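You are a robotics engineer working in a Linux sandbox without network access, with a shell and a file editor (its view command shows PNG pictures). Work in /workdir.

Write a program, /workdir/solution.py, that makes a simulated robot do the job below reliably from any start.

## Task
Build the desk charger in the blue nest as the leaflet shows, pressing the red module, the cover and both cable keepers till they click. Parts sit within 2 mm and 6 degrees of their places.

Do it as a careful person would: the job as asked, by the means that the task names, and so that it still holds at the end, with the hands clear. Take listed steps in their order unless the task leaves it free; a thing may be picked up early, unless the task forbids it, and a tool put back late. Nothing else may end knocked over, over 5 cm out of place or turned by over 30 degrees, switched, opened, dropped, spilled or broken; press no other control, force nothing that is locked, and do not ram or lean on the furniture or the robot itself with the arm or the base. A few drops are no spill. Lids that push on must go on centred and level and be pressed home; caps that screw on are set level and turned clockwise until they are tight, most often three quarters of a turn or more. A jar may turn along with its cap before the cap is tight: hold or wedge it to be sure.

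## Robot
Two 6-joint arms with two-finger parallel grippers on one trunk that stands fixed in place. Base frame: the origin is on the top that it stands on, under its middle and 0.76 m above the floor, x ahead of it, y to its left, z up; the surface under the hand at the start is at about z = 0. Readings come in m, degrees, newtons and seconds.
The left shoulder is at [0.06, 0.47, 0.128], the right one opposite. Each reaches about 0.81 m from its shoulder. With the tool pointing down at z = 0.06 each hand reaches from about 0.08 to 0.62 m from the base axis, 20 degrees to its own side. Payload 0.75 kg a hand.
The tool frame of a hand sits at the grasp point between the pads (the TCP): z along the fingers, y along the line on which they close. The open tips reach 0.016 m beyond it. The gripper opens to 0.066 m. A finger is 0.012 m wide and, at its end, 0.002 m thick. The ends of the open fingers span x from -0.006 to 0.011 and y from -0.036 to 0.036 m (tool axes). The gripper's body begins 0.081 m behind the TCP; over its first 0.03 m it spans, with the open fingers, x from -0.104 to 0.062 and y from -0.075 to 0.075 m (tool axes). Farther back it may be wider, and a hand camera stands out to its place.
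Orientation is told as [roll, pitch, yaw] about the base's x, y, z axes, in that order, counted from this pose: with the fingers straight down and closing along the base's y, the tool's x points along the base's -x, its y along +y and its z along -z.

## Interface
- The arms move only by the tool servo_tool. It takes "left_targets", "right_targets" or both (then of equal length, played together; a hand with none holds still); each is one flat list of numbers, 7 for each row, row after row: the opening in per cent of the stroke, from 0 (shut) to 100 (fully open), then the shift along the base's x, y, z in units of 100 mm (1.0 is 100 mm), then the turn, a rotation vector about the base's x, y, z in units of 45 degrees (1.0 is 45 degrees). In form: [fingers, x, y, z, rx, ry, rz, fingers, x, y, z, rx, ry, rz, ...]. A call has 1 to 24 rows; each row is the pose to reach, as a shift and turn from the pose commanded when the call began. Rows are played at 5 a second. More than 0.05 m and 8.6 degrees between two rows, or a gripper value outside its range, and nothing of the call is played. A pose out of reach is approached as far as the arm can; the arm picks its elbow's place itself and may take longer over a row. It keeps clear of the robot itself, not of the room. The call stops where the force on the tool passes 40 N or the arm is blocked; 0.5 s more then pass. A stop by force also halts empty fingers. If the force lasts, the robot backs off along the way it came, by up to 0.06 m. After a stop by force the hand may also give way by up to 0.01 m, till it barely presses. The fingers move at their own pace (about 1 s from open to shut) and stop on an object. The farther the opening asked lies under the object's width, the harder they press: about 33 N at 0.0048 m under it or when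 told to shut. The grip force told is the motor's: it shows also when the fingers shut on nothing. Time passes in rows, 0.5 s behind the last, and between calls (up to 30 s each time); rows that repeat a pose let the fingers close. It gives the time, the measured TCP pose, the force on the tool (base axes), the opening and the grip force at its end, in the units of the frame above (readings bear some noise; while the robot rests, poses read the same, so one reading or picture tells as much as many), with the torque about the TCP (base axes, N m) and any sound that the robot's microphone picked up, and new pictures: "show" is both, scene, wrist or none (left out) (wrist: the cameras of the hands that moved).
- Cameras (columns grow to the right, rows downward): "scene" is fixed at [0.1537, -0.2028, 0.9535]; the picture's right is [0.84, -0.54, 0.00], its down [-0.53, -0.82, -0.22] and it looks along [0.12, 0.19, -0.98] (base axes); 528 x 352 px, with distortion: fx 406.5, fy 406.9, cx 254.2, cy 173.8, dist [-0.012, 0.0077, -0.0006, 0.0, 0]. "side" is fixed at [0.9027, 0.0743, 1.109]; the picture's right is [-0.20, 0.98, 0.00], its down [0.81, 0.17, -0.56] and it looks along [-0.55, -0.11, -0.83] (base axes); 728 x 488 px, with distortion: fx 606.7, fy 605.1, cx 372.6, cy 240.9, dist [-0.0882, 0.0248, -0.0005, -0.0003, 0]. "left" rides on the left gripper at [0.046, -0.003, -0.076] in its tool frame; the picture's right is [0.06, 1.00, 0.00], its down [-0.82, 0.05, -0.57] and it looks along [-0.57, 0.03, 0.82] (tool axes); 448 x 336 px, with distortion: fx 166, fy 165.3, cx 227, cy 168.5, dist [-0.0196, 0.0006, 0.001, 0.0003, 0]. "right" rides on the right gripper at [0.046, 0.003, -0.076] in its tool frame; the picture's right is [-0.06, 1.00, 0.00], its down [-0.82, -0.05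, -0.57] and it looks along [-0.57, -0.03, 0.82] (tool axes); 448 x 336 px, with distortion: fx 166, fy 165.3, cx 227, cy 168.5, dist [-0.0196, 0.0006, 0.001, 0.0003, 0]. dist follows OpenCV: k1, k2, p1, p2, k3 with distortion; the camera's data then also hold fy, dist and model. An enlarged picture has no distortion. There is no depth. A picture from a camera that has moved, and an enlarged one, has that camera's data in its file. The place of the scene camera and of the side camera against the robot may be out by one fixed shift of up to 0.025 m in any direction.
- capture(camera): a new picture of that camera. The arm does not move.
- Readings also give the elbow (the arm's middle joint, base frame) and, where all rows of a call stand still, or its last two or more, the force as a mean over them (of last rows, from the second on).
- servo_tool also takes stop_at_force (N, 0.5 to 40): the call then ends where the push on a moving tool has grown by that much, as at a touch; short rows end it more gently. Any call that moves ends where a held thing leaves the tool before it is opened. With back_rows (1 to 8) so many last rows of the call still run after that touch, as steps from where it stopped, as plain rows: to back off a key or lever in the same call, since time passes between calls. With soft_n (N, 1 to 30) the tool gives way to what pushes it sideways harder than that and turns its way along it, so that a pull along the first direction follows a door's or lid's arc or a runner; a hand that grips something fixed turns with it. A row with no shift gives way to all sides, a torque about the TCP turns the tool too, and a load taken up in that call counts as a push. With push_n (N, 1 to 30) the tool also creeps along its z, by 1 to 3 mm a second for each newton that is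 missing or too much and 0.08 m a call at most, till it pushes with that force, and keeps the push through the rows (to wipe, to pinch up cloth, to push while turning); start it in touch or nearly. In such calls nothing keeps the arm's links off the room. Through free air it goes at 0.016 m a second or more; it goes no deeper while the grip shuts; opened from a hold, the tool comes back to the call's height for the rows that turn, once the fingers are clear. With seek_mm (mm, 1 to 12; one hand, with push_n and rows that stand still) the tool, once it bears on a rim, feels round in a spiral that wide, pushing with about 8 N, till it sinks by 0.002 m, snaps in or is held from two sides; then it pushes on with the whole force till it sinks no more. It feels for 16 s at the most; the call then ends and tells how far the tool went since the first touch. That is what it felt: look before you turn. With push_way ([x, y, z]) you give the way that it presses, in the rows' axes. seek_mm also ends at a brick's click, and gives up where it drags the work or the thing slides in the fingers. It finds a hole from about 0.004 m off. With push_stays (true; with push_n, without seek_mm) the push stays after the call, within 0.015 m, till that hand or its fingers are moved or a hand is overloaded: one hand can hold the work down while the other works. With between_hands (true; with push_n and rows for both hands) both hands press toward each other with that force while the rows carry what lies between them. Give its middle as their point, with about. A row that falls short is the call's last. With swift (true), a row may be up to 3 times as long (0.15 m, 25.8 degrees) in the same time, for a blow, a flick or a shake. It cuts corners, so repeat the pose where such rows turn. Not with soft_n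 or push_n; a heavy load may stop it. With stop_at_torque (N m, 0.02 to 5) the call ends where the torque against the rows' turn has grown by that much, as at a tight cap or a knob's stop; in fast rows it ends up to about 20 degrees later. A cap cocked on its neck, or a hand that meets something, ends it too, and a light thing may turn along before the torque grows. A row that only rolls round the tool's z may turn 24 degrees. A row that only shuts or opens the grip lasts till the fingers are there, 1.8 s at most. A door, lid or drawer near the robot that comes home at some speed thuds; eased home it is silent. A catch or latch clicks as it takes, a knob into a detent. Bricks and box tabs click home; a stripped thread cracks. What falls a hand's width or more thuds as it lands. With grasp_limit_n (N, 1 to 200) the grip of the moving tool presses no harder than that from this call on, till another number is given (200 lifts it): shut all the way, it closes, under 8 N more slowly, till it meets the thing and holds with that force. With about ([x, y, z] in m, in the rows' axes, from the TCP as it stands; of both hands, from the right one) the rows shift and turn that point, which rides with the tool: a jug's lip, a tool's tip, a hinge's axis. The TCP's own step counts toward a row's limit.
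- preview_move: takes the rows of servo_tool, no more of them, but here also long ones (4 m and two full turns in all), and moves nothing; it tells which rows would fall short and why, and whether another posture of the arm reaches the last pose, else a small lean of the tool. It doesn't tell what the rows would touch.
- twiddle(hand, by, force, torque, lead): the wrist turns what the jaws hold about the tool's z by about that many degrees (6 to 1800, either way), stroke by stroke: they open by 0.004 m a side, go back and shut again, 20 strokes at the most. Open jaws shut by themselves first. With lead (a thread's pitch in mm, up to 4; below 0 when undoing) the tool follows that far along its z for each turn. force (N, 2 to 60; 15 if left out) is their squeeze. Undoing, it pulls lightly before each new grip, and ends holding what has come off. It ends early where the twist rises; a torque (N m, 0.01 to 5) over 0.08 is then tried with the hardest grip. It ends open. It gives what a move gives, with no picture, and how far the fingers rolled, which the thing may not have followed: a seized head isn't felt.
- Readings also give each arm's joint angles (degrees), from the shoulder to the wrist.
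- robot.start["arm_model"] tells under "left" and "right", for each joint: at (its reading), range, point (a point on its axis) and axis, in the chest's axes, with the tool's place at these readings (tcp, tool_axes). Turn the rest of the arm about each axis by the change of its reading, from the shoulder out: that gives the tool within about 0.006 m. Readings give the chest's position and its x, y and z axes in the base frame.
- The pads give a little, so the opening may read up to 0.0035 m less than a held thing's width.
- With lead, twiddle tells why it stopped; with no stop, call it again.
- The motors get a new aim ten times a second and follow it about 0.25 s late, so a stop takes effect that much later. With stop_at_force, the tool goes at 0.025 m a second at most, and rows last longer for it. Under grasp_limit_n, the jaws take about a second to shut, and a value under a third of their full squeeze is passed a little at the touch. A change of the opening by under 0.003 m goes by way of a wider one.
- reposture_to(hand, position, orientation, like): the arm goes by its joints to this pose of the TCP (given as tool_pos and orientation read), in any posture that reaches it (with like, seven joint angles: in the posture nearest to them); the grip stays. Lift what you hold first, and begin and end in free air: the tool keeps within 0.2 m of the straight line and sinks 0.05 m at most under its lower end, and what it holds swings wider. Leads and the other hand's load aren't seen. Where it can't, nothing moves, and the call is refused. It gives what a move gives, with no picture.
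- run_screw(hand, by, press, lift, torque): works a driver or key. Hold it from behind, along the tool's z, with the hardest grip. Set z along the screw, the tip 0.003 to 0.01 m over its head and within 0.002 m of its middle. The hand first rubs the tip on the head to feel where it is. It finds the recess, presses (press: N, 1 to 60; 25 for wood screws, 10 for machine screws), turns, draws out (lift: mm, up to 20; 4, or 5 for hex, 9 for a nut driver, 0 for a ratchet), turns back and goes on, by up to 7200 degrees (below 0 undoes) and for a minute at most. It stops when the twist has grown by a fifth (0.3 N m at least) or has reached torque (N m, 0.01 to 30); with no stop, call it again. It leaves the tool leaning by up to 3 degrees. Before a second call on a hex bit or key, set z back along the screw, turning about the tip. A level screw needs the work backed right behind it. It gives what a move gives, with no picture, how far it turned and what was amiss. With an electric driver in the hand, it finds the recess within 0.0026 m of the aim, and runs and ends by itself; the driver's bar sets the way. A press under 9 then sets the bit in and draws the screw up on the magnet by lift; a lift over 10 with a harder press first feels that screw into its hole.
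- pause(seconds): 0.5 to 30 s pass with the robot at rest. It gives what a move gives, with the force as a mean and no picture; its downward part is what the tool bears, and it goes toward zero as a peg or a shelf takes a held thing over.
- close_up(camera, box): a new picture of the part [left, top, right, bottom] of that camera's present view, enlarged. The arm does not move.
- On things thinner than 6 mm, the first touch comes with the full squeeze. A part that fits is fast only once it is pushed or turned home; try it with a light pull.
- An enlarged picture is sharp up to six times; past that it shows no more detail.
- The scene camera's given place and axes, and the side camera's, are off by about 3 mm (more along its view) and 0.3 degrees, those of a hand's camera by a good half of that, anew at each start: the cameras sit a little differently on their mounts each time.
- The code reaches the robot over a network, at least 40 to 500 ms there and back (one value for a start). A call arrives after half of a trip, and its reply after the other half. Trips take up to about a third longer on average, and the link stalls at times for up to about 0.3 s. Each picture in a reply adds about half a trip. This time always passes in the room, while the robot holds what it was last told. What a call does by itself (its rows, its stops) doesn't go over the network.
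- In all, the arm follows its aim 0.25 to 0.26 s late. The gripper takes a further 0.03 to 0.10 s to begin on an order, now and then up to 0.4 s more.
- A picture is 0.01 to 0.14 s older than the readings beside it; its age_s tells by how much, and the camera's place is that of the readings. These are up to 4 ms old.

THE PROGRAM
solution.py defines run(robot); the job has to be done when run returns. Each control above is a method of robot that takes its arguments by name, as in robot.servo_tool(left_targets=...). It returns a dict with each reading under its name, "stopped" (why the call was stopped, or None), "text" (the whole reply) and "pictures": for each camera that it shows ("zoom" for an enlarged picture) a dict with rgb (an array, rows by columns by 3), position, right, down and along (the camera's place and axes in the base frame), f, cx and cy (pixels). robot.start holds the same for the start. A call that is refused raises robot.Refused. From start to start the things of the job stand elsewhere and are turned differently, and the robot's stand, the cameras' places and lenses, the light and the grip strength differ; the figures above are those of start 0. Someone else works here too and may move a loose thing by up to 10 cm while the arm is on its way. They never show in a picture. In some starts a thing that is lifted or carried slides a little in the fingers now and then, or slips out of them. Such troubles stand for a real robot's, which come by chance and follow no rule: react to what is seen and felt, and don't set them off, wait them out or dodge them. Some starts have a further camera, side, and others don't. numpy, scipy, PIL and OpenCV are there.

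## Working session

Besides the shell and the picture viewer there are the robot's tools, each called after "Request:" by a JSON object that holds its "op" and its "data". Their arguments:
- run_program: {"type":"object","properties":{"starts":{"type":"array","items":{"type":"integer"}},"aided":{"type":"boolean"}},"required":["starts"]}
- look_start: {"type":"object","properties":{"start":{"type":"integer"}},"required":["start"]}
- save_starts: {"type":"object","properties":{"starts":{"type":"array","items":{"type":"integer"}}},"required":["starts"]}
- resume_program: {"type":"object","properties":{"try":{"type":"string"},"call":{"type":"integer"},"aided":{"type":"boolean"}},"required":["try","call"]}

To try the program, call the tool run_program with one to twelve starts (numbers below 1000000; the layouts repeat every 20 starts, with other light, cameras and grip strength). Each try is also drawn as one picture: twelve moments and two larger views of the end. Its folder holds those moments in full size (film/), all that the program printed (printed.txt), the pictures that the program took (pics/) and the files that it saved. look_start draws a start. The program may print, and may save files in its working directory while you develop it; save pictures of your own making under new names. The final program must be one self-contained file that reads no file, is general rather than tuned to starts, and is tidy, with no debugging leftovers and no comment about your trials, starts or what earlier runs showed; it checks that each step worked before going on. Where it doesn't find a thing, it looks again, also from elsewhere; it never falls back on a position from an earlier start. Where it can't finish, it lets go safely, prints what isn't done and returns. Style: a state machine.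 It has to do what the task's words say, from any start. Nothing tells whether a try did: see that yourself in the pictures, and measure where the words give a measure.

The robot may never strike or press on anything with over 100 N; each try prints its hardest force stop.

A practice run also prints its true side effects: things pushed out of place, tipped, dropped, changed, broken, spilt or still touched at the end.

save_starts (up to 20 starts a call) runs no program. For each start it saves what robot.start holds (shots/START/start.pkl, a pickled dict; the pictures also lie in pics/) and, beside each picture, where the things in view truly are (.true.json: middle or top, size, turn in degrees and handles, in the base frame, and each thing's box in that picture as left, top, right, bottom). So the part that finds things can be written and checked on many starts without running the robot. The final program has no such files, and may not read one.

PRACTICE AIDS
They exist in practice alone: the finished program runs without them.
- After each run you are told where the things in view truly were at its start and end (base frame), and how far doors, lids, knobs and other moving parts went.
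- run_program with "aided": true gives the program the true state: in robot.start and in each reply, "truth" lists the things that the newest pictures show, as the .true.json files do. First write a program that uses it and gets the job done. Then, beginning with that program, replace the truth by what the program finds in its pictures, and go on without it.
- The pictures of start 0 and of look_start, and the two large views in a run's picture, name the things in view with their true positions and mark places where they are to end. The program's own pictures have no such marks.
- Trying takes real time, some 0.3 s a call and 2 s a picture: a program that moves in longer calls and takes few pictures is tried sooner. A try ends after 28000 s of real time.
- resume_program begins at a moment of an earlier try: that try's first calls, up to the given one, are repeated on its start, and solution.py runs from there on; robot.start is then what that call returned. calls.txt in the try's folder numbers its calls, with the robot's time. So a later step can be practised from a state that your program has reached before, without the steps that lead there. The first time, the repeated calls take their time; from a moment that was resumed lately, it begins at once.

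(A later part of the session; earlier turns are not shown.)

Request:
{"op": "run_program", "data": {"starts": [20,21,22,23,24,25,26,27,28,29], "aided": true}}

```text
start 20: the program ran to its end; ended at 16 s after 19 calls; force stops 0; side effects: none; picture: runs/020_start20/film.png
truly, at the start (base frame, m): assembly nest middle [0.19, -0.075, 0.011], turned -76.0 degrees; lower housing middle [0.46, 0.158, 0.021], turned 179.0 degrees; main board middle [0.517, -0.119, 0.018], turned -81.0 degrees; mains inlet middle [0.254, 0.15, 0.011], turned 110.0 degrees; blue port block middle [0.517, -0.065, 0.009], turned 6.0 degrees; orange port block middle [0.362, 0.066, 0.023], turned 162.0 degrees; cooling block middle [0.379, -0.142, 0.021], turned -90.0 degrees; light guide middle [0.277, 0.058, 0.016], turned 4.0 degrees; control module middle [0.202, 0.063, 0.003], turned -66.0 degrees; top cover middle [0.277, -0.224, 0.013], turned 178.0 degrees; cable keeper middle [0.445, -0.027, 0.02], turned -50.0 degrees; cable keeper middle [0.348, -0.014, 0.02], turned 127.0 degrees; feeder side door middle [0.445, -0.459, 0.271], turned to 0.0 degrees (shut 0.0, open 110.0); kit tray middle [0.395, -0.022, 0.006], turned -90.0 degrees; closing jig middle [0.33, 0.22, 0.021], turned -90.0 degrees; torn foam tray middle [0.446, -0.294, 0.01], turned -105.0 degrees
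truly, at the end (base frame, m): assembly nest middle [0.19, -0.075, 0.011], turned -76.0 degrees; lower housing middle [0.46, 0.158, 0.021], turned 179.0 degrees; main board middle [0.517, -0.119, 0.018], turned -81.0 degrees; mains inlet middle [0.254, 0.15, 0.011], turned 110.0 degrees; blue port block middle [0.517, -0.065, 0.009], turned 6.0 degrees; orange port block middle [0.362, 0.066, 0.023], turned 162.0 degrees; cooling block middle [0.379, -0.142, 0.021], turned -90.0 degrees; light guide middle [0.277, 0.058, 0.016], turned 4.0 degrees; control module middle [0.202, 0.063, 0.003], turned -66.0 degrees; top cover middle [0.277, -0.224, 0.013], turned 178.0 degrees; cable keeper middle [0.445, -0.027, 0.02], turned -50.0 degrees; cable keeper middle [0.348, -0.014, 0.02], turned 127.0 degrees; usb test plug middle [0.203, 0.525, 0.004], turned -90.0 degrees; charger middle [0.278, 0.433, 0.01], turned -105.0 degrees; electric screwdriver middle [0.268, -0.47, 0.02], turned -33.0 degrees; tester power button middle [0.244, 0.575, 0.027], slid to -0.0 (shut 0.0, open 0.003)
truly, parts that move: feeder side door turns from 0 (shut) to 110 (open) degrees: 0 at the start, 0 to 0 on the way, 0 at the end; manual feed button slides from 0 (shut) to 3 (open) mm: -0 at the start, -0 to -0 on the way, -0 at the end; feeder power button slides from 0 (shut) to 3 (open) mm: -0 at the start, -0 to -0 on the way, -0 at the end; tester power button slides from 0 (shut) to 3 (open) mm: -0 at the start, -0 to -0 on the way, -0 at the end
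tiles 12 (1224, 1424, 3) ['scene', 'right', 'left', 'side']

start 21: the program ran to its end; ended at 20 s after 16 calls; force stops 0; side effects: none; picture: runs/020_start21/film.png
truly, at the start (base frame, m): assembly nest middle [0.226, -0.028, 0.011], turned -85.0 degrees; lower housing middle [0.457, 0.09, 0.02], turned -90.0 degrees; main board middle [0.455, -0.15, 0.022], turned -90.0 degrees; mains inlet middle [0.515, 0.114, 0.011], turned -129.0 degrees; blue port block middle [0.507, -0.143, 0.011], turned 176.0 degrees; orange port block middle [0.206, -0.152, 0.011], turned -100.0 degrees; cooling block middle [0.275, -0.185, 0.005], turned -129.0 degrees; light guide middle [0.19, 0.098, 0.016], turned -177.0 degrees; control module middle [0.261, 0.133, 0.003], turned 7.0 degrees; top cover middle [0.457, -0.038, 0.018], turned -90.0 degrees; cable keeper middle [0.327, 0.021, 0.02], turned 179.0 degrees; cable keeper middle [0.369, -0.129, 0.02], turned -87.0 degrees; closing jig middle [0.33, 0.22, 0.021], turned -90.0 degrees; torn foam tray middle [0.446, -0.294, 0.01], turned -105.0 degrees; kit tray middle [0.395, -0.022, 0.006], turned -90.0 degrees; screwed charger board middle [0.475, 0.22, 0.02], turned -80.0 degrees
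truly, at the end (base frame, m): assembly nest middle [0.226, -0.028, 0.011], turned -85.0 degrees; lower housing middle [0.457, 0.09, 0.02], turned -90.0 degrees; main board middle [0.455, -0.15, 0.022], turned -90.0 degrees; mains inlet middle [0.515, 0.114, 0.011], turned -129.0 degrees; blue port block middle [0.507, -0.143, 0.011], turned 176.0 degrees; orange port block middle [0.206, -0.152, 0.011], turned -100.0 degrees; cooling block middle [0.275, -0.185, 0.005], turned -129.0 degrees; light guide middle [0.19, 0.098, 0.016], turned -177.0 degrees; control module middle [0.261, 0.133, 0.003], turned 7.0 degrees; top cover middle [0.457, -0.038, 0.018], turned -90.0 degrees; cable keeper middle [0.327, 0.021, 0.02], turned 179.0 degrees; cable keeper middle [0.369, -0.129, 0.02], turned -87.0 degrees; usb test plug middle [0.203, 0.525, 0.004], turned -90.0 degrees; fitted charger board middle [0.267, 0.436, 0.01], turned -105.0 degrees; charger middle [0.278, 0.433, 0.01], turned -105.0 degrees; electric screwdriver middle [0.268, -0.47, 0.02], turned -33.0 degrees
truly, parts that move: feeder side door turns from 0 (shut) to 110 (open) degrees: 0 at the start, 0 to 0 on the way, 0 at the end
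tiles 9 (971, 1217, 3) ['scene', 'right', 'left', 'side']

start 22: the program ran to its end; ended at 16 s after 18 calls; force stops 0; side effects: none; picture: runs/020_start22/film.png
truly, at the start (base frame, m): assembly nest middle [0.19, -0.014, 0.011], turned -95.0 degrees; lower housing middle [0.42, 0.107, 0.022], turned -104.0 degrees; main board middle [0.426, -0.16, 0.023], turned -38.0 degrees; mains inlet middle [0.247, 0.112, 0.011], turned -165.0 degrees; blue port block middle [0.316, 0.051, 0.023], turned -9.0 degrees; orange port block middle [0.334, -0.099, 0.023], turned -91.0 degrees; cooling block middle [0.297, -0.211, 0.005], turned -98.0 degrees; light guide middle [0.209, 0.125, 0.016], turned -65.0 degrees; control module middle [0.325, 0.098, 0.018], turned -90.0 degrees; top cover middle [0.457, -0.038, 0.018], turned -90.0 degrees; cable keeper middle [0.494, 0.103, 0.02], turned 88.0 degrees; cable keeper middle [0.395, -0.014, 0.02], turned 84.0 degrees; kit tray middle [0.395, -0.022, 0.006], turned -90.0 degrees; closing jig middle [0.33, 0.22, 0.021], turned -90.0 degrees; screwed charger board middle [0.475, 0.22, 0.02], turned -80.0 degrees; torn foam tray middle [0.446, -0.294, 0.01], turned -105.0 degrees
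truly, at the end (base frame, m): assembly nest middle [0.19, -0.014, 0.011], turned -95.0 degrees; lower housing middle [0.42, 0.107, 0.022], turned -104.0 degrees; main board middle [0.426, -0.16, 0.023], turned -38.0 degrees; mains inlet middle [0.247, 0.112, 0.011], turned -165.0 degrees; blue port block middle [0.316, 0.051, 0.023], turned -9.0 degrees; orange port block middle [0.334, -0.099, 0.023], turned -91.0 degrees; cooling block middle [0.297, -0.211, 0.005], turned -98.0 degrees; light guide middle [0.209, 0.125, 0.016], turned -65.0 degrees; control module middle [0.325, 0.098, 0.018], turned -90.0 degrees; top cover middle [0.457, -0.038, 0.018], turned -90.0 degrees; cable keeper middle [0.494, 0.103, 0.02], turned 88.0 degrees; cable keeper middle [0.395, -0.014, 0.02], turned 84.0 degrees; usb test plug middle [0.203, 0.525, 0.004], turned -90.0 degrees; electric screwdriver middle [0.268, -0.47, 0.02], turned -33.0 degrees; fitted charger board middle [0.267, 0.436, 0.01], turned -105.0 degrees; charger middle [0.278, 0.433, 0.01], turned -105.0 degrees
truly, parts that move: feeder side door turns from 0 (shut) to 110 (open) degrees: 0 at the start, 0 to 0 on the way, 0 at the end; tester power button slides from 0 (shut) to 3 (open) mm: -0 at the start, -0 to -0 on the way, -0 at the end
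tiles 11 (1260, 1430, 3) ['scene', 'right', 'left', 'side']

start 23: the program ran to its end; ended at 19 s after 18 calls; force stops 0; side effects: none; picture: runs/020_start23/film.png
truly, at the start (base frame, m): assembly nest middle [0.17, -0.093, 0.011], turned 160.0 degrees; lower housing middle [0.457, -0.01, 0.02], turned -90.0 degrees; main board middle [0.455, -0.25, 0.022], turned -90.0 degrees; mains inlet middle [0.437, 0.086, 0.011], turned -178.0 degrees; blue port block middle [0.384, -0.232, 0.023], turned 130.0 degrees; orange port block middle [0.371, -0.272, 0.023], turned 117.0 degrees; cooling block middle [0.521, 0.049, 0.005], turned -2.0 degrees; light guide middle [0.22, -0.257, 0.016], turned -73.0 degrees; control module middle [0.325, -0.002, 0.018], turned -90.0 degrees; top cover middle [0.457, -0.138, 0.018], turned -90.0 degrees; cable keeper middle [0.512, -0.251, 0.007], turned 164.0 degrees; cable keeper middle [0.262, -0.271, 0.008], turned -48.0 degrees; closing jig middle [0.33, 0.12, 0.021], turned -90.0 degrees; kit tray middle [0.395, -0.122, 0.006], turned -90.0 degrees; screwed charger board middle [0.475, 0.12, 0.02], turned -80.0 degrees; fitted charger board middle [0.291, 0.234, 0.01], turned -50.0 degrees
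truly, at the end (base frame, m): assembly nest middle [0.17, -0.093, 0.011], turned 160.0 degrees; lower housing middle [0.457, -0.01, 0.02], turned -90.0 degrees; main board middle [0.455, -0.25, 0.022], turned -90.0 degrees; mains inlet middle [0.437, 0.086, 0.011], turned -178.0 degrees; blue port block middle [0.384, -0.232, 0.023], turned 130.0 degrees; orange port block middle [0.371, -0.272, 0.023], turned 117.0 degrees; cooling block middle [0.521, 0.049, 0.005], turned -2.0 degrees; light guide middle [0.22, -0.257, 0.016], turned -73.0 degrees; control module middle [0.325, -0.002, 0.018], turned -90.0 degrees; top cover middle [0.457, -0.138, 0.018], turned -90.0 degrees; cable keeper middle [0.512, -0.251, 0.007], turned 164.0 degrees; cable keeper middle [0.262, -0.271, 0.008], turned -48.0 degrees; usb test plug middle [0.203, 0.425, 0.004], turned -90.0 degrees; tester power button middle [0.244, 0.475, 0.027], slid to -0.0 (shut 0.0, open 0.003); test button middle [0.244, 0.522, 0.027], slid to -0.0 (shut 0.0, open 0.003); fitted charger board middle [0.267, 0.336, 0.01], turned -105.0 degrees
truly, parts that move: tester power button slides from 0 (shut) to 3 (open) mm: -0 at the start, -0 to -0 on the way, -0 at the end; test button slides from 0 (shut) to 3 (open) mm: -0 at the start, -0 to -0 on the way, -0 at the end
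tiles 11 (1299, 1424, 3) ['scene', 'right', 'left', 'side']

start 24: the program ran to its end; ended at 17 s after 16 calls; force stops 0; side effects: none; picture: runs/020_start24/film.png
truly, at the start (base frame, m): assembly nest middle [0.184, -0.033, 0.011], turned -160.0 degrees; lower housing middle [0.457, 0.09, 0.02], turned -90.0 degrees; main board middle [0.47, -0.164, 0.023], turned -178.0 degrees; mains inlet middle [0.346, 0.147, 0.023], turned -65.0 degrees; blue port block middle [0.376, -0.173, 0.023], turned -24.0 degrees; orange port block middle [0.315, -0.219, 0.009], turned 99.0 degrees; cooling block middle [0.388, -0.055, 0.017], turned -63.0 degrees; light guide middle [0.278, 0.137, 0.016], turned 123.0 degrees; control module middle [0.225, 0.091, 0.003], turned -155.0 degrees; top cover middle [0.457, -0.038, 0.018], turned -90.0 degrees; cable keeper middle [0.232, -0.148, 0.008], turned -111.0 degrees; cable keeper middle [0.413, 0.203, 0.008], turned 65.0 degrees; closing jig middle [0.33, 0.22, 0.021], turned -90.0 degrees; kit tray middle [0.395, -0.022, 0.006], turned -90.0 degrees; screwed charger board middle [0.475, 0.22, 0.02], turned -80.0 degrees; fitted charger board middle [0.291, 0.334, 0.01], turned -50.0 degrees
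truly, at the end (base frame, m): assembly nest middle [0.184, -0.033, 0.011], turned -160.0 degrees; lower housing middle [0.457, 0.09, 0.02], turned -90.0 degrees; main board middle [0.47, -0.164, 0.023], turned -178.0 degrees; mains inlet middle [0.346, 0.147, 0.023], turned -65.0 degrees; blue port block middle [0.376, -0.173, 0.023], turned -24.0 degrees; orange port block middle [0.315, -0.219, 0.009], turned 99.0 degrees; cooling block middle [0.388, -0.055, 0.017], turned -63.0 degrees; light guide middle [0.278, 0.137, 0.016], turned 123.0 degrees; control module middle [0.225, 0.091, 0.003], turned -155.0 degrees; top cover middle [0.457, -0.038, 0.018], turned -90.0 degrees; cable keeper middle [0.232, -0.148, 0.008], turned -111.0 degrees; cable keeper middle [0.413, 0.203, 0.008], turned 65.0 degrees; usb test plug middle [0.203, 0.525, 0.004], turned -90.0 degrees; electric screwdriver middle [0.268, -0.47, 0.02], turned -33.0 degrees; fitted charger board middle [0.267, 0.436, 0.01], turned -105.0 degrees; charger middle [0.278, 0.433, 0.01], turned -105.0 degrees
truly, parts that move: feeder side door turns from 0 (shut) to 110 (open) degrees: 0 at the start, 0 to 0 on the way, 0 at the end
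tiles 9 (988, 1348, 3) ['scene', 'right', 'left', 'side']

start 25: the program ran to its end; ended at 18 s after 19 calls; force stops 0; side effects: none; picture: runs/020_start25/film.png
truly, at the start (base frame, m): assembly nest middle [0.188, -0.107, 0.011], turned -112.0 degrees; lower housing middle [0.446, -0.02, 0.022], turned -16.0 degrees; main board middle [0.455, -0.25, 0.022], turned -90.0 degrees; mains inlet middle [0.414, 0.086, 0.011], turned -151.0 degrees; blue port block middle [0.262, -0.266, 0.011], turned 136.0 degrees; orange port block middle [0.521, -0.161, 0.011], turned 145.0 degrees; cooling block middle [0.385, -0.157, 0.017], turned -18.0 degrees; light guide middle [0.22, 0.042, 0.016], turned -46.0 degrees; control module middle [0.27, -0.08, 0.003], turned -12.0 degrees; top cover middle [0.457, -0.138, 0.018], turned -90.0 degrees; cable keeper middle [0.534, 0.102, 0.008], turned 161.0 degrees; cable keeper middle [0.266, -0.375, 0.008], turned 106.0 degrees; closing jig middle [0.33, 0.12, 0.021], turned -90.0 degrees; screwed charger board middle [0.475, 0.12, 0.02], turned -80.0 degrees; fitted charger board middle [0.291, 0.234, 0.01], turned -50.0 degrees; charger middle [0.3, 0.242, 0.01], turned -50.0 degrees
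truly, at the end (base frame, m): assembly nest middle [0.188, -0.107, 0.011], turned -112.0 degrees; lower housing middle [0.446, -0.02, 0.022], turned -16.0 degrees; main board middle [0.455, -0.25, 0.022], turned -90.0 degrees; mains inlet middle [0.414, 0.086, 0.011], turned -151.0 degrees; blue port block middle [0.262, -0.266, 0.011], turned 136.0 degrees; orange port block middle [0.521, -0.161, 0.011], turned 145.0 degrees; cooling block middle [0.385, -0.157, 0.017], turned -18.0 degrees; light guide middle [0.22, 0.042, 0.016], turned -46.0 degrees; control module middle [0.27, -0.08, 0.003], turned -12.0 degrees; top cover middle [0.457, -0.138, 0.018], turned -90.0 degrees; cable keeper middle [0.534, 0.102, 0.008], turned 161.0 degrees; cable keeper middle [0.266, -0.375, 0.008], turned 106.0 degrees; usb test plug middle [0.203, 0.425, 0.004], turned -90.0 degrees; tester power button middle [0.244, 0.475, 0.027], slid to -0.0 (shut 0.0, open 0.003); test button middle [0.244, 0.522, 0.027], slid to -0.0 (shut 0.0, open 0.003); fitted charger board middle [0.267, 0.336, 0.01], turned -105.0 degrees
truly, parts that move: feeder side door turns from 0 (shut) to 110 (open) degrees: 0 at the start, 0 to 0 on the way, 0 at the end; test button slides from 0 (shut) to 3 (open) mm: -0 at the start, -0 to -0 on the way, -0 at the end; tester power button slides from 0 (shut) to 3 (open) mm: -0 at the start, -0 to -0 on the way, -0 at the end
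tiles 12 (1141, 1398, 3) ['scene', 'right', 'left', 'side']

start 26: the program ran to its end; ended at 15 s after 19 calls; force stops 0; side effects: none; picture: runs/020_start26/film.png
truly, at the start (base frame, m): assembly nest middle [0.188, 0.125, 0.011], turned 29.0 degrees; lower housing middle [0.442, 0.213, 0.022], turned 48.0 degrees; main board middle [0.427, -0.034, 0.023], turned -3.0 degrees; mains inlet middle [0.332, 0.147, 0.023], turned 129.0 degrees; blue port block middle [0.296, 0.016, 0.023], turned -15.0 degrees; orange port block middle [0.52, 0.098, 0.011], turned 177.0 degrees; cooling block middle [0.265, -0.06, 0.005], turned -172.0 degrees; light guide middle [0.528, 0.187, 0.016], turned -79.0 degrees; control module middle [0.27, 0.237, 0.003], turned 180.0 degrees; top cover middle [0.457, 0.062, 0.018], turned -90.0 degrees; cable keeper middle [0.52, -0.006, 0.008], turned -153.0 degrees; cable keeper middle [0.397, 0.068, 0.02], turned 58.0 degrees; closing jig middle [0.33, 0.32, 0.021], turned -90.0 degrees; kit tray middle [0.395, 0.078, 0.006], turned -90.0 degrees; screwed charger board middle [0.475, 0.32, 0.02], turned -80.0 degrees; fitted charger board middle [0.291, 0.434, 0.01], turned -50.0 degrees
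truly, at the end (base frame, m): assembly nest middle [0.188, 0.125, 0.011], turned 29.0 degrees; lower housing middle [0.442, 0.213, 0.022], turned 48.0 degrees; main board middle [0.427, -0.034, 0.023], turned -3.0 degrees; mains inlet middle [0.332, 0.147, 0.023], turned 129.0 degrees; blue port block middle [0.296, 0.016, 0.023], turned -15.0 degrees; orange port block middle [0.52, 0.098, 0.011], turned 177.0 degrees; cooling block middle [0.265, -0.06, 0.005], turned -172.0 degrees; light guide middle [0.528, 0.187, 0.016], turned -79.0 degrees; control module middle [0.27, 0.237, 0.003], turned 180.0 degrees; top cover middle [0.457, 0.062, 0.018], turned -90.0 degrees; cable keeper middle [0.52, -0.006, 0.008], turned -153.0 degrees; cable keeper middle [0.397, 0.068, 0.02], turned 58.0 degrees; electric screwdriver middle [0.268, -0.37, 0.02], turned -33.0 degrees; fitted charger board middle [0.291, 0.434, 0.01], turned -50.0 degrees; usb test plug middle [0.203, 0.625, 0.004], turned -90.0 degrees; fitted charger board middle [0.267, 0.536, 0.01], turned -105.0 degrees
truly, parts that move: direction switch slides from 0 (shut) to 12 (open) mm: 0 at the start, 0 to 0 on the way, 0 at the end
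tiles 12 (1107, 1394, 3) ['scene', 'right', 'left', 'side']

start 27: the program ran to its end; ended at 20 s after 18 calls; force stops 0; side effects: none; picture: runs/020_start27/film.png
truly, at the start (base frame, m): assembly nest middle [0.179, -0.134, 0.011], turned 105.0 degrees; lower housing middle [0.457, 0.04, 0.02], turned -90.0 degrees; main board middle [0.308, -0.26, 0.02], turned -28.0 degrees; mains inlet middle [0.222, 0.046, 0.011], turned -92.0 degrees; blue port block middle [0.345, -0.148, 0.023], turned -165.0 degrees; orange port block middle [0.346, -0.082, 0.023], turned -73.0 degrees; cooling block middle [0.506, -0.225, 0.012], turned 180.0 degrees; light guide middle [0.177, 0.031, 0.016], turned 112.0 degrees; control module middle [0.325, 0.048, 0.018], turned -90.0 degrees; top cover middle [0.457, -0.088, 0.018], turned -90.0 degrees; cable keeper middle [0.275, 0.092, 0.008], turned 34.0 degrees; cable keeper middle [0.469, -0.186, 0.019], turned -88.0 degrees; closing jig middle [0.33, 0.17, 0.021], turned -90.0 degrees; screwed charger board middle [0.475, 0.17, 0.02], turned -80.0 degrees; kit tray middle [0.395, -0.072, 0.006], turned -90.0 degrees; feeder side door middle [0.445, -0.509, 0.271], turned to 0.0 degrees (shut 0.0, open 110.0)
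truly, at the end (base frame, m): assembly nest middle [0.179, -0.134, 0.011], turned 105.0 degrees; lower housing middle [0.457, 0.04, 0.02], turned -90.0 degrees; main board middle [0.308, -0.26, 0.02], turned -28.0 degrees; mains inlet middle [0.222, 0.046, 0.011], turned -92.0 degrees; blue port block middle [0.345, -0.148, 0.023], turned -165.0 degrees; orange port block middle [0.346, -0.082, 0.023], turned -73.0 degrees; cooling block middle [0.506, -0.225, 0.012], turned 180.0 degrees; light guide middle [0.177, 0.031, 0.016], turned 112.0 degrees; control module middle [0.325, 0.048, 0.018], turned -90.0 degrees; top cover middle [0.457, -0.088, 0.018], turned -90.0 degrees; cable keeper middle [0.275, 0.092, 0.008], turned 34.0 degrees; cable keeper middle [0.469, -0.186, 0.019], turned -88.0 degrees; usb test plug middle [0.203, 0.475, 0.004], turned -90.0 degrees; fitted charger board middle [0.267, 0.386, 0.01], turned -105.0 degrees; tester power button middle [0.244, 0.525, 0.027], slid to -0.0 (shut 0.0, open 0.003); charger middle [0.278, 0.383, 0.01], turned -105.0 degrees
truly, parts that move: feeder side door turns from 0 (shut) to 110 (open) degrees: 0 at the start, 0 to 0 on the way, 0 at the end; tester power button slides from 0 (shut) to 3 (open) mm: -0 at the start, -0 to -0 on the way, -0 at the end
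tiles 11 (1264, 1430, 3) ['scene', 'right', 'left', 'side']

start 28: the program ran to its end; ended at 16 s after 19 calls; force stops 0; side effects: none; picture: runs/020_start28/film.png
truly, at the start (base frame, m): assembly nest middle [0.186, 0.089, 0.011], turned 20.0 degrees; lower housing middle [0.472, 0.19, 0.022], turned 1.0 degrees; main board middle [0.364, 0.127, 0.023], turned 177.0 degrees; mains inlet middle [0.348, 0.232, 0.023], turned -118.0 degrees; blue port block middle [0.354, -0.027, 0.023], turned 78.0 degrees; orange port block middle [0.519, -0.021, 0.011], turned -155.0 degrees; cooling block middle [0.199, -0.157, 0.005], turned -64.0 degrees; light guide middle [0.272, -0.006, 0.006], turned 90.0 degrees; control module middle [0.436, 0.272, 0.003], turned -164.0 degrees; top cover middle [0.457, 0.062, 0.018], turned -90.0 degrees; cable keeper middle [0.264, 0.221, 0.008], turned -68.0 degrees; cable keeper middle [0.379, -0.064, 0.02], turned 71.0 degrees; kit tray middle [0.395, 0.078, 0.006], turned -90.0 degrees; torn foam tray middle [0.446, -0.194, 0.01], turned -105.0 degrees; closing jig middle [0.33, 0.32, 0.021], turned -90.0 degrees; feeder side door middle [0.445, -0.359, 0.271], turned to 0.0 degrees (shut 0.0, open 110.0)
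truly, at the end (base frame, m): assembly nest middle [0.186, 0.089, 0.011], turned 20.0 degrees; lower housing middle [0.472, 0.19, 0.022], turned 1.0 degrees; main board middle [0.364, 0.127, 0.023], turned 177.0 degrees; mains inlet middle [0.348, 0.232, 0.023], turned -118.0 degrees; blue port block middle [0.354, -0.027, 0.023], turned 78.0 degrees; orange port block middle [0.519, -0.021, 0.011], turned -155.0 degrees; cooling block middle [0.199, -0.157, 0.005], turned -64.0 degrees; light guide middle [0.272, -0.006, 0.006], turned 90.0 degrees; control module middle [0.436, 0.272, 0.003], turned -164.0 degrees; top cover middle [0.457, 0.062, 0.018], turned -90.0 degrees; cable keeper middle [0.264, 0.221, 0.008], turned -68.0 degrees; cable keeper middle [0.379, -0.064, 0.02], turned 71.0 degrees; electric screwdriver middle [0.268, -0.37, 0.02], turned -33.0 degrees; fitted charger board middle [0.291, 0.434, 0.01], turned -50.0 degrees; usb test plug middle [0.203, 0.625, 0.004], turned -90.0 degrees; fitted charger board middle [0.267, 0.536, 0.01], turned -105.0 degrees
truly, parts that move: feeder side door turns from 0 (shut) to 110 (open) degrees: 0 at the start, 0 to 0 on the way, 0 at the end; direction switch slides from 0 (shut) to 12 (open) mm: 0 at the start, 0 to 0 on the way, 0 at the end
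tiles 12 (1159, 1414, 3) ['scene', 'right', 'left', 'side']

start 29: the program ran to its end; ended at 14 s after 16 calls; force stops 0; side effects: none; picture: runs/020_start29/film.png
truly, at the start (base frame, m): assembly nest middle [0.182, 0.048, 0.011], turned -84.0 degrees; lower housing middle [0.457, 0.19, 0.02], turned -90.0 degrees; main board middle [0.455, -0.05, 0.022], turned -90.0 degrees; mains inlet middle [0.515, -0.073, 0.011], turned -63.0 degrees; blue port block middle [0.34, 0.096, 0.023], turned -159.0 degrees; orange port block middle [0.376, 0.138, 0.023], turned -13.0 degrees; cooling block middle [0.379, -0.042, 0.021], turned -90.0 degrees; light guide middle [0.194, 0.237, 0.016], turned -78.0 degrees; control module middle [0.409, 0.303, 0.003], turned -143.0 degrees; top cover middle [0.457, 0.062, 0.018], turned -90.0 degrees; cable keeper middle [0.237, 0.316, 0.008], turned 63.0 degrees; cable keeper middle [0.343, -0.077, 0.02], turned -147.0 degrees; torn foam tray middle [0.446, -0.194, 0.01], turned -105.0 degrees; kit tray middle [0.395, 0.078, 0.006], turned -90.0 degrees; feeder side door middle [0.445, -0.359, 0.271], turned to 0.0 degrees (shut 0.0, open 110.0); closing jig middle [0.33, 0.32, 0.021], turned -90.0 degrees
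truly, at the end (base frame, m): assembly nest middle [0.182, 0.048, 0.011], turned -84.0 degrees; lower housing middle [0.457, 0.19, 0.02], turned -90.0 degrees; main board middle [0.455, -0.05, 0.022], turned -90.0 degrees; mains inlet middle [0.515, -0.073, 0.011], turned -63.0 degrees; blue port block middle [0.34, 0.096, 0.023], turned -159.0 degrees; orange port block middle [0.376, 0.138, 0.023], turned -13.0 degrees; cooling block middle [0.379, -0.042, 0.021], turned -90.0 degrees; light guide middle [0.194, 0.237, 0.016], turned -78.0 degrees; control module middle [0.409, 0.303, 0.003], turned -143.0 degrees; top cover middle [0.457, 0.062, 0.018], turned -90.0 degrees; cable keeper middle [0.237, 0.316, 0.008], turned 63.0 degrees; cable keeper middle [0.343, -0.077, 0.02], turned -147.0 degrees; electric screwdriver middle [0.268, -0.37, 0.02], turned -33.0 degrees
truly, parts that move: feeder side door turns from 0 (shut) to 110 (open) degrees: 0 at the start, 0 to 0 on the way, 0 at the end
tiles 9 (866, 1328, 3) ['scene', 'right', 'left', 'side']
```

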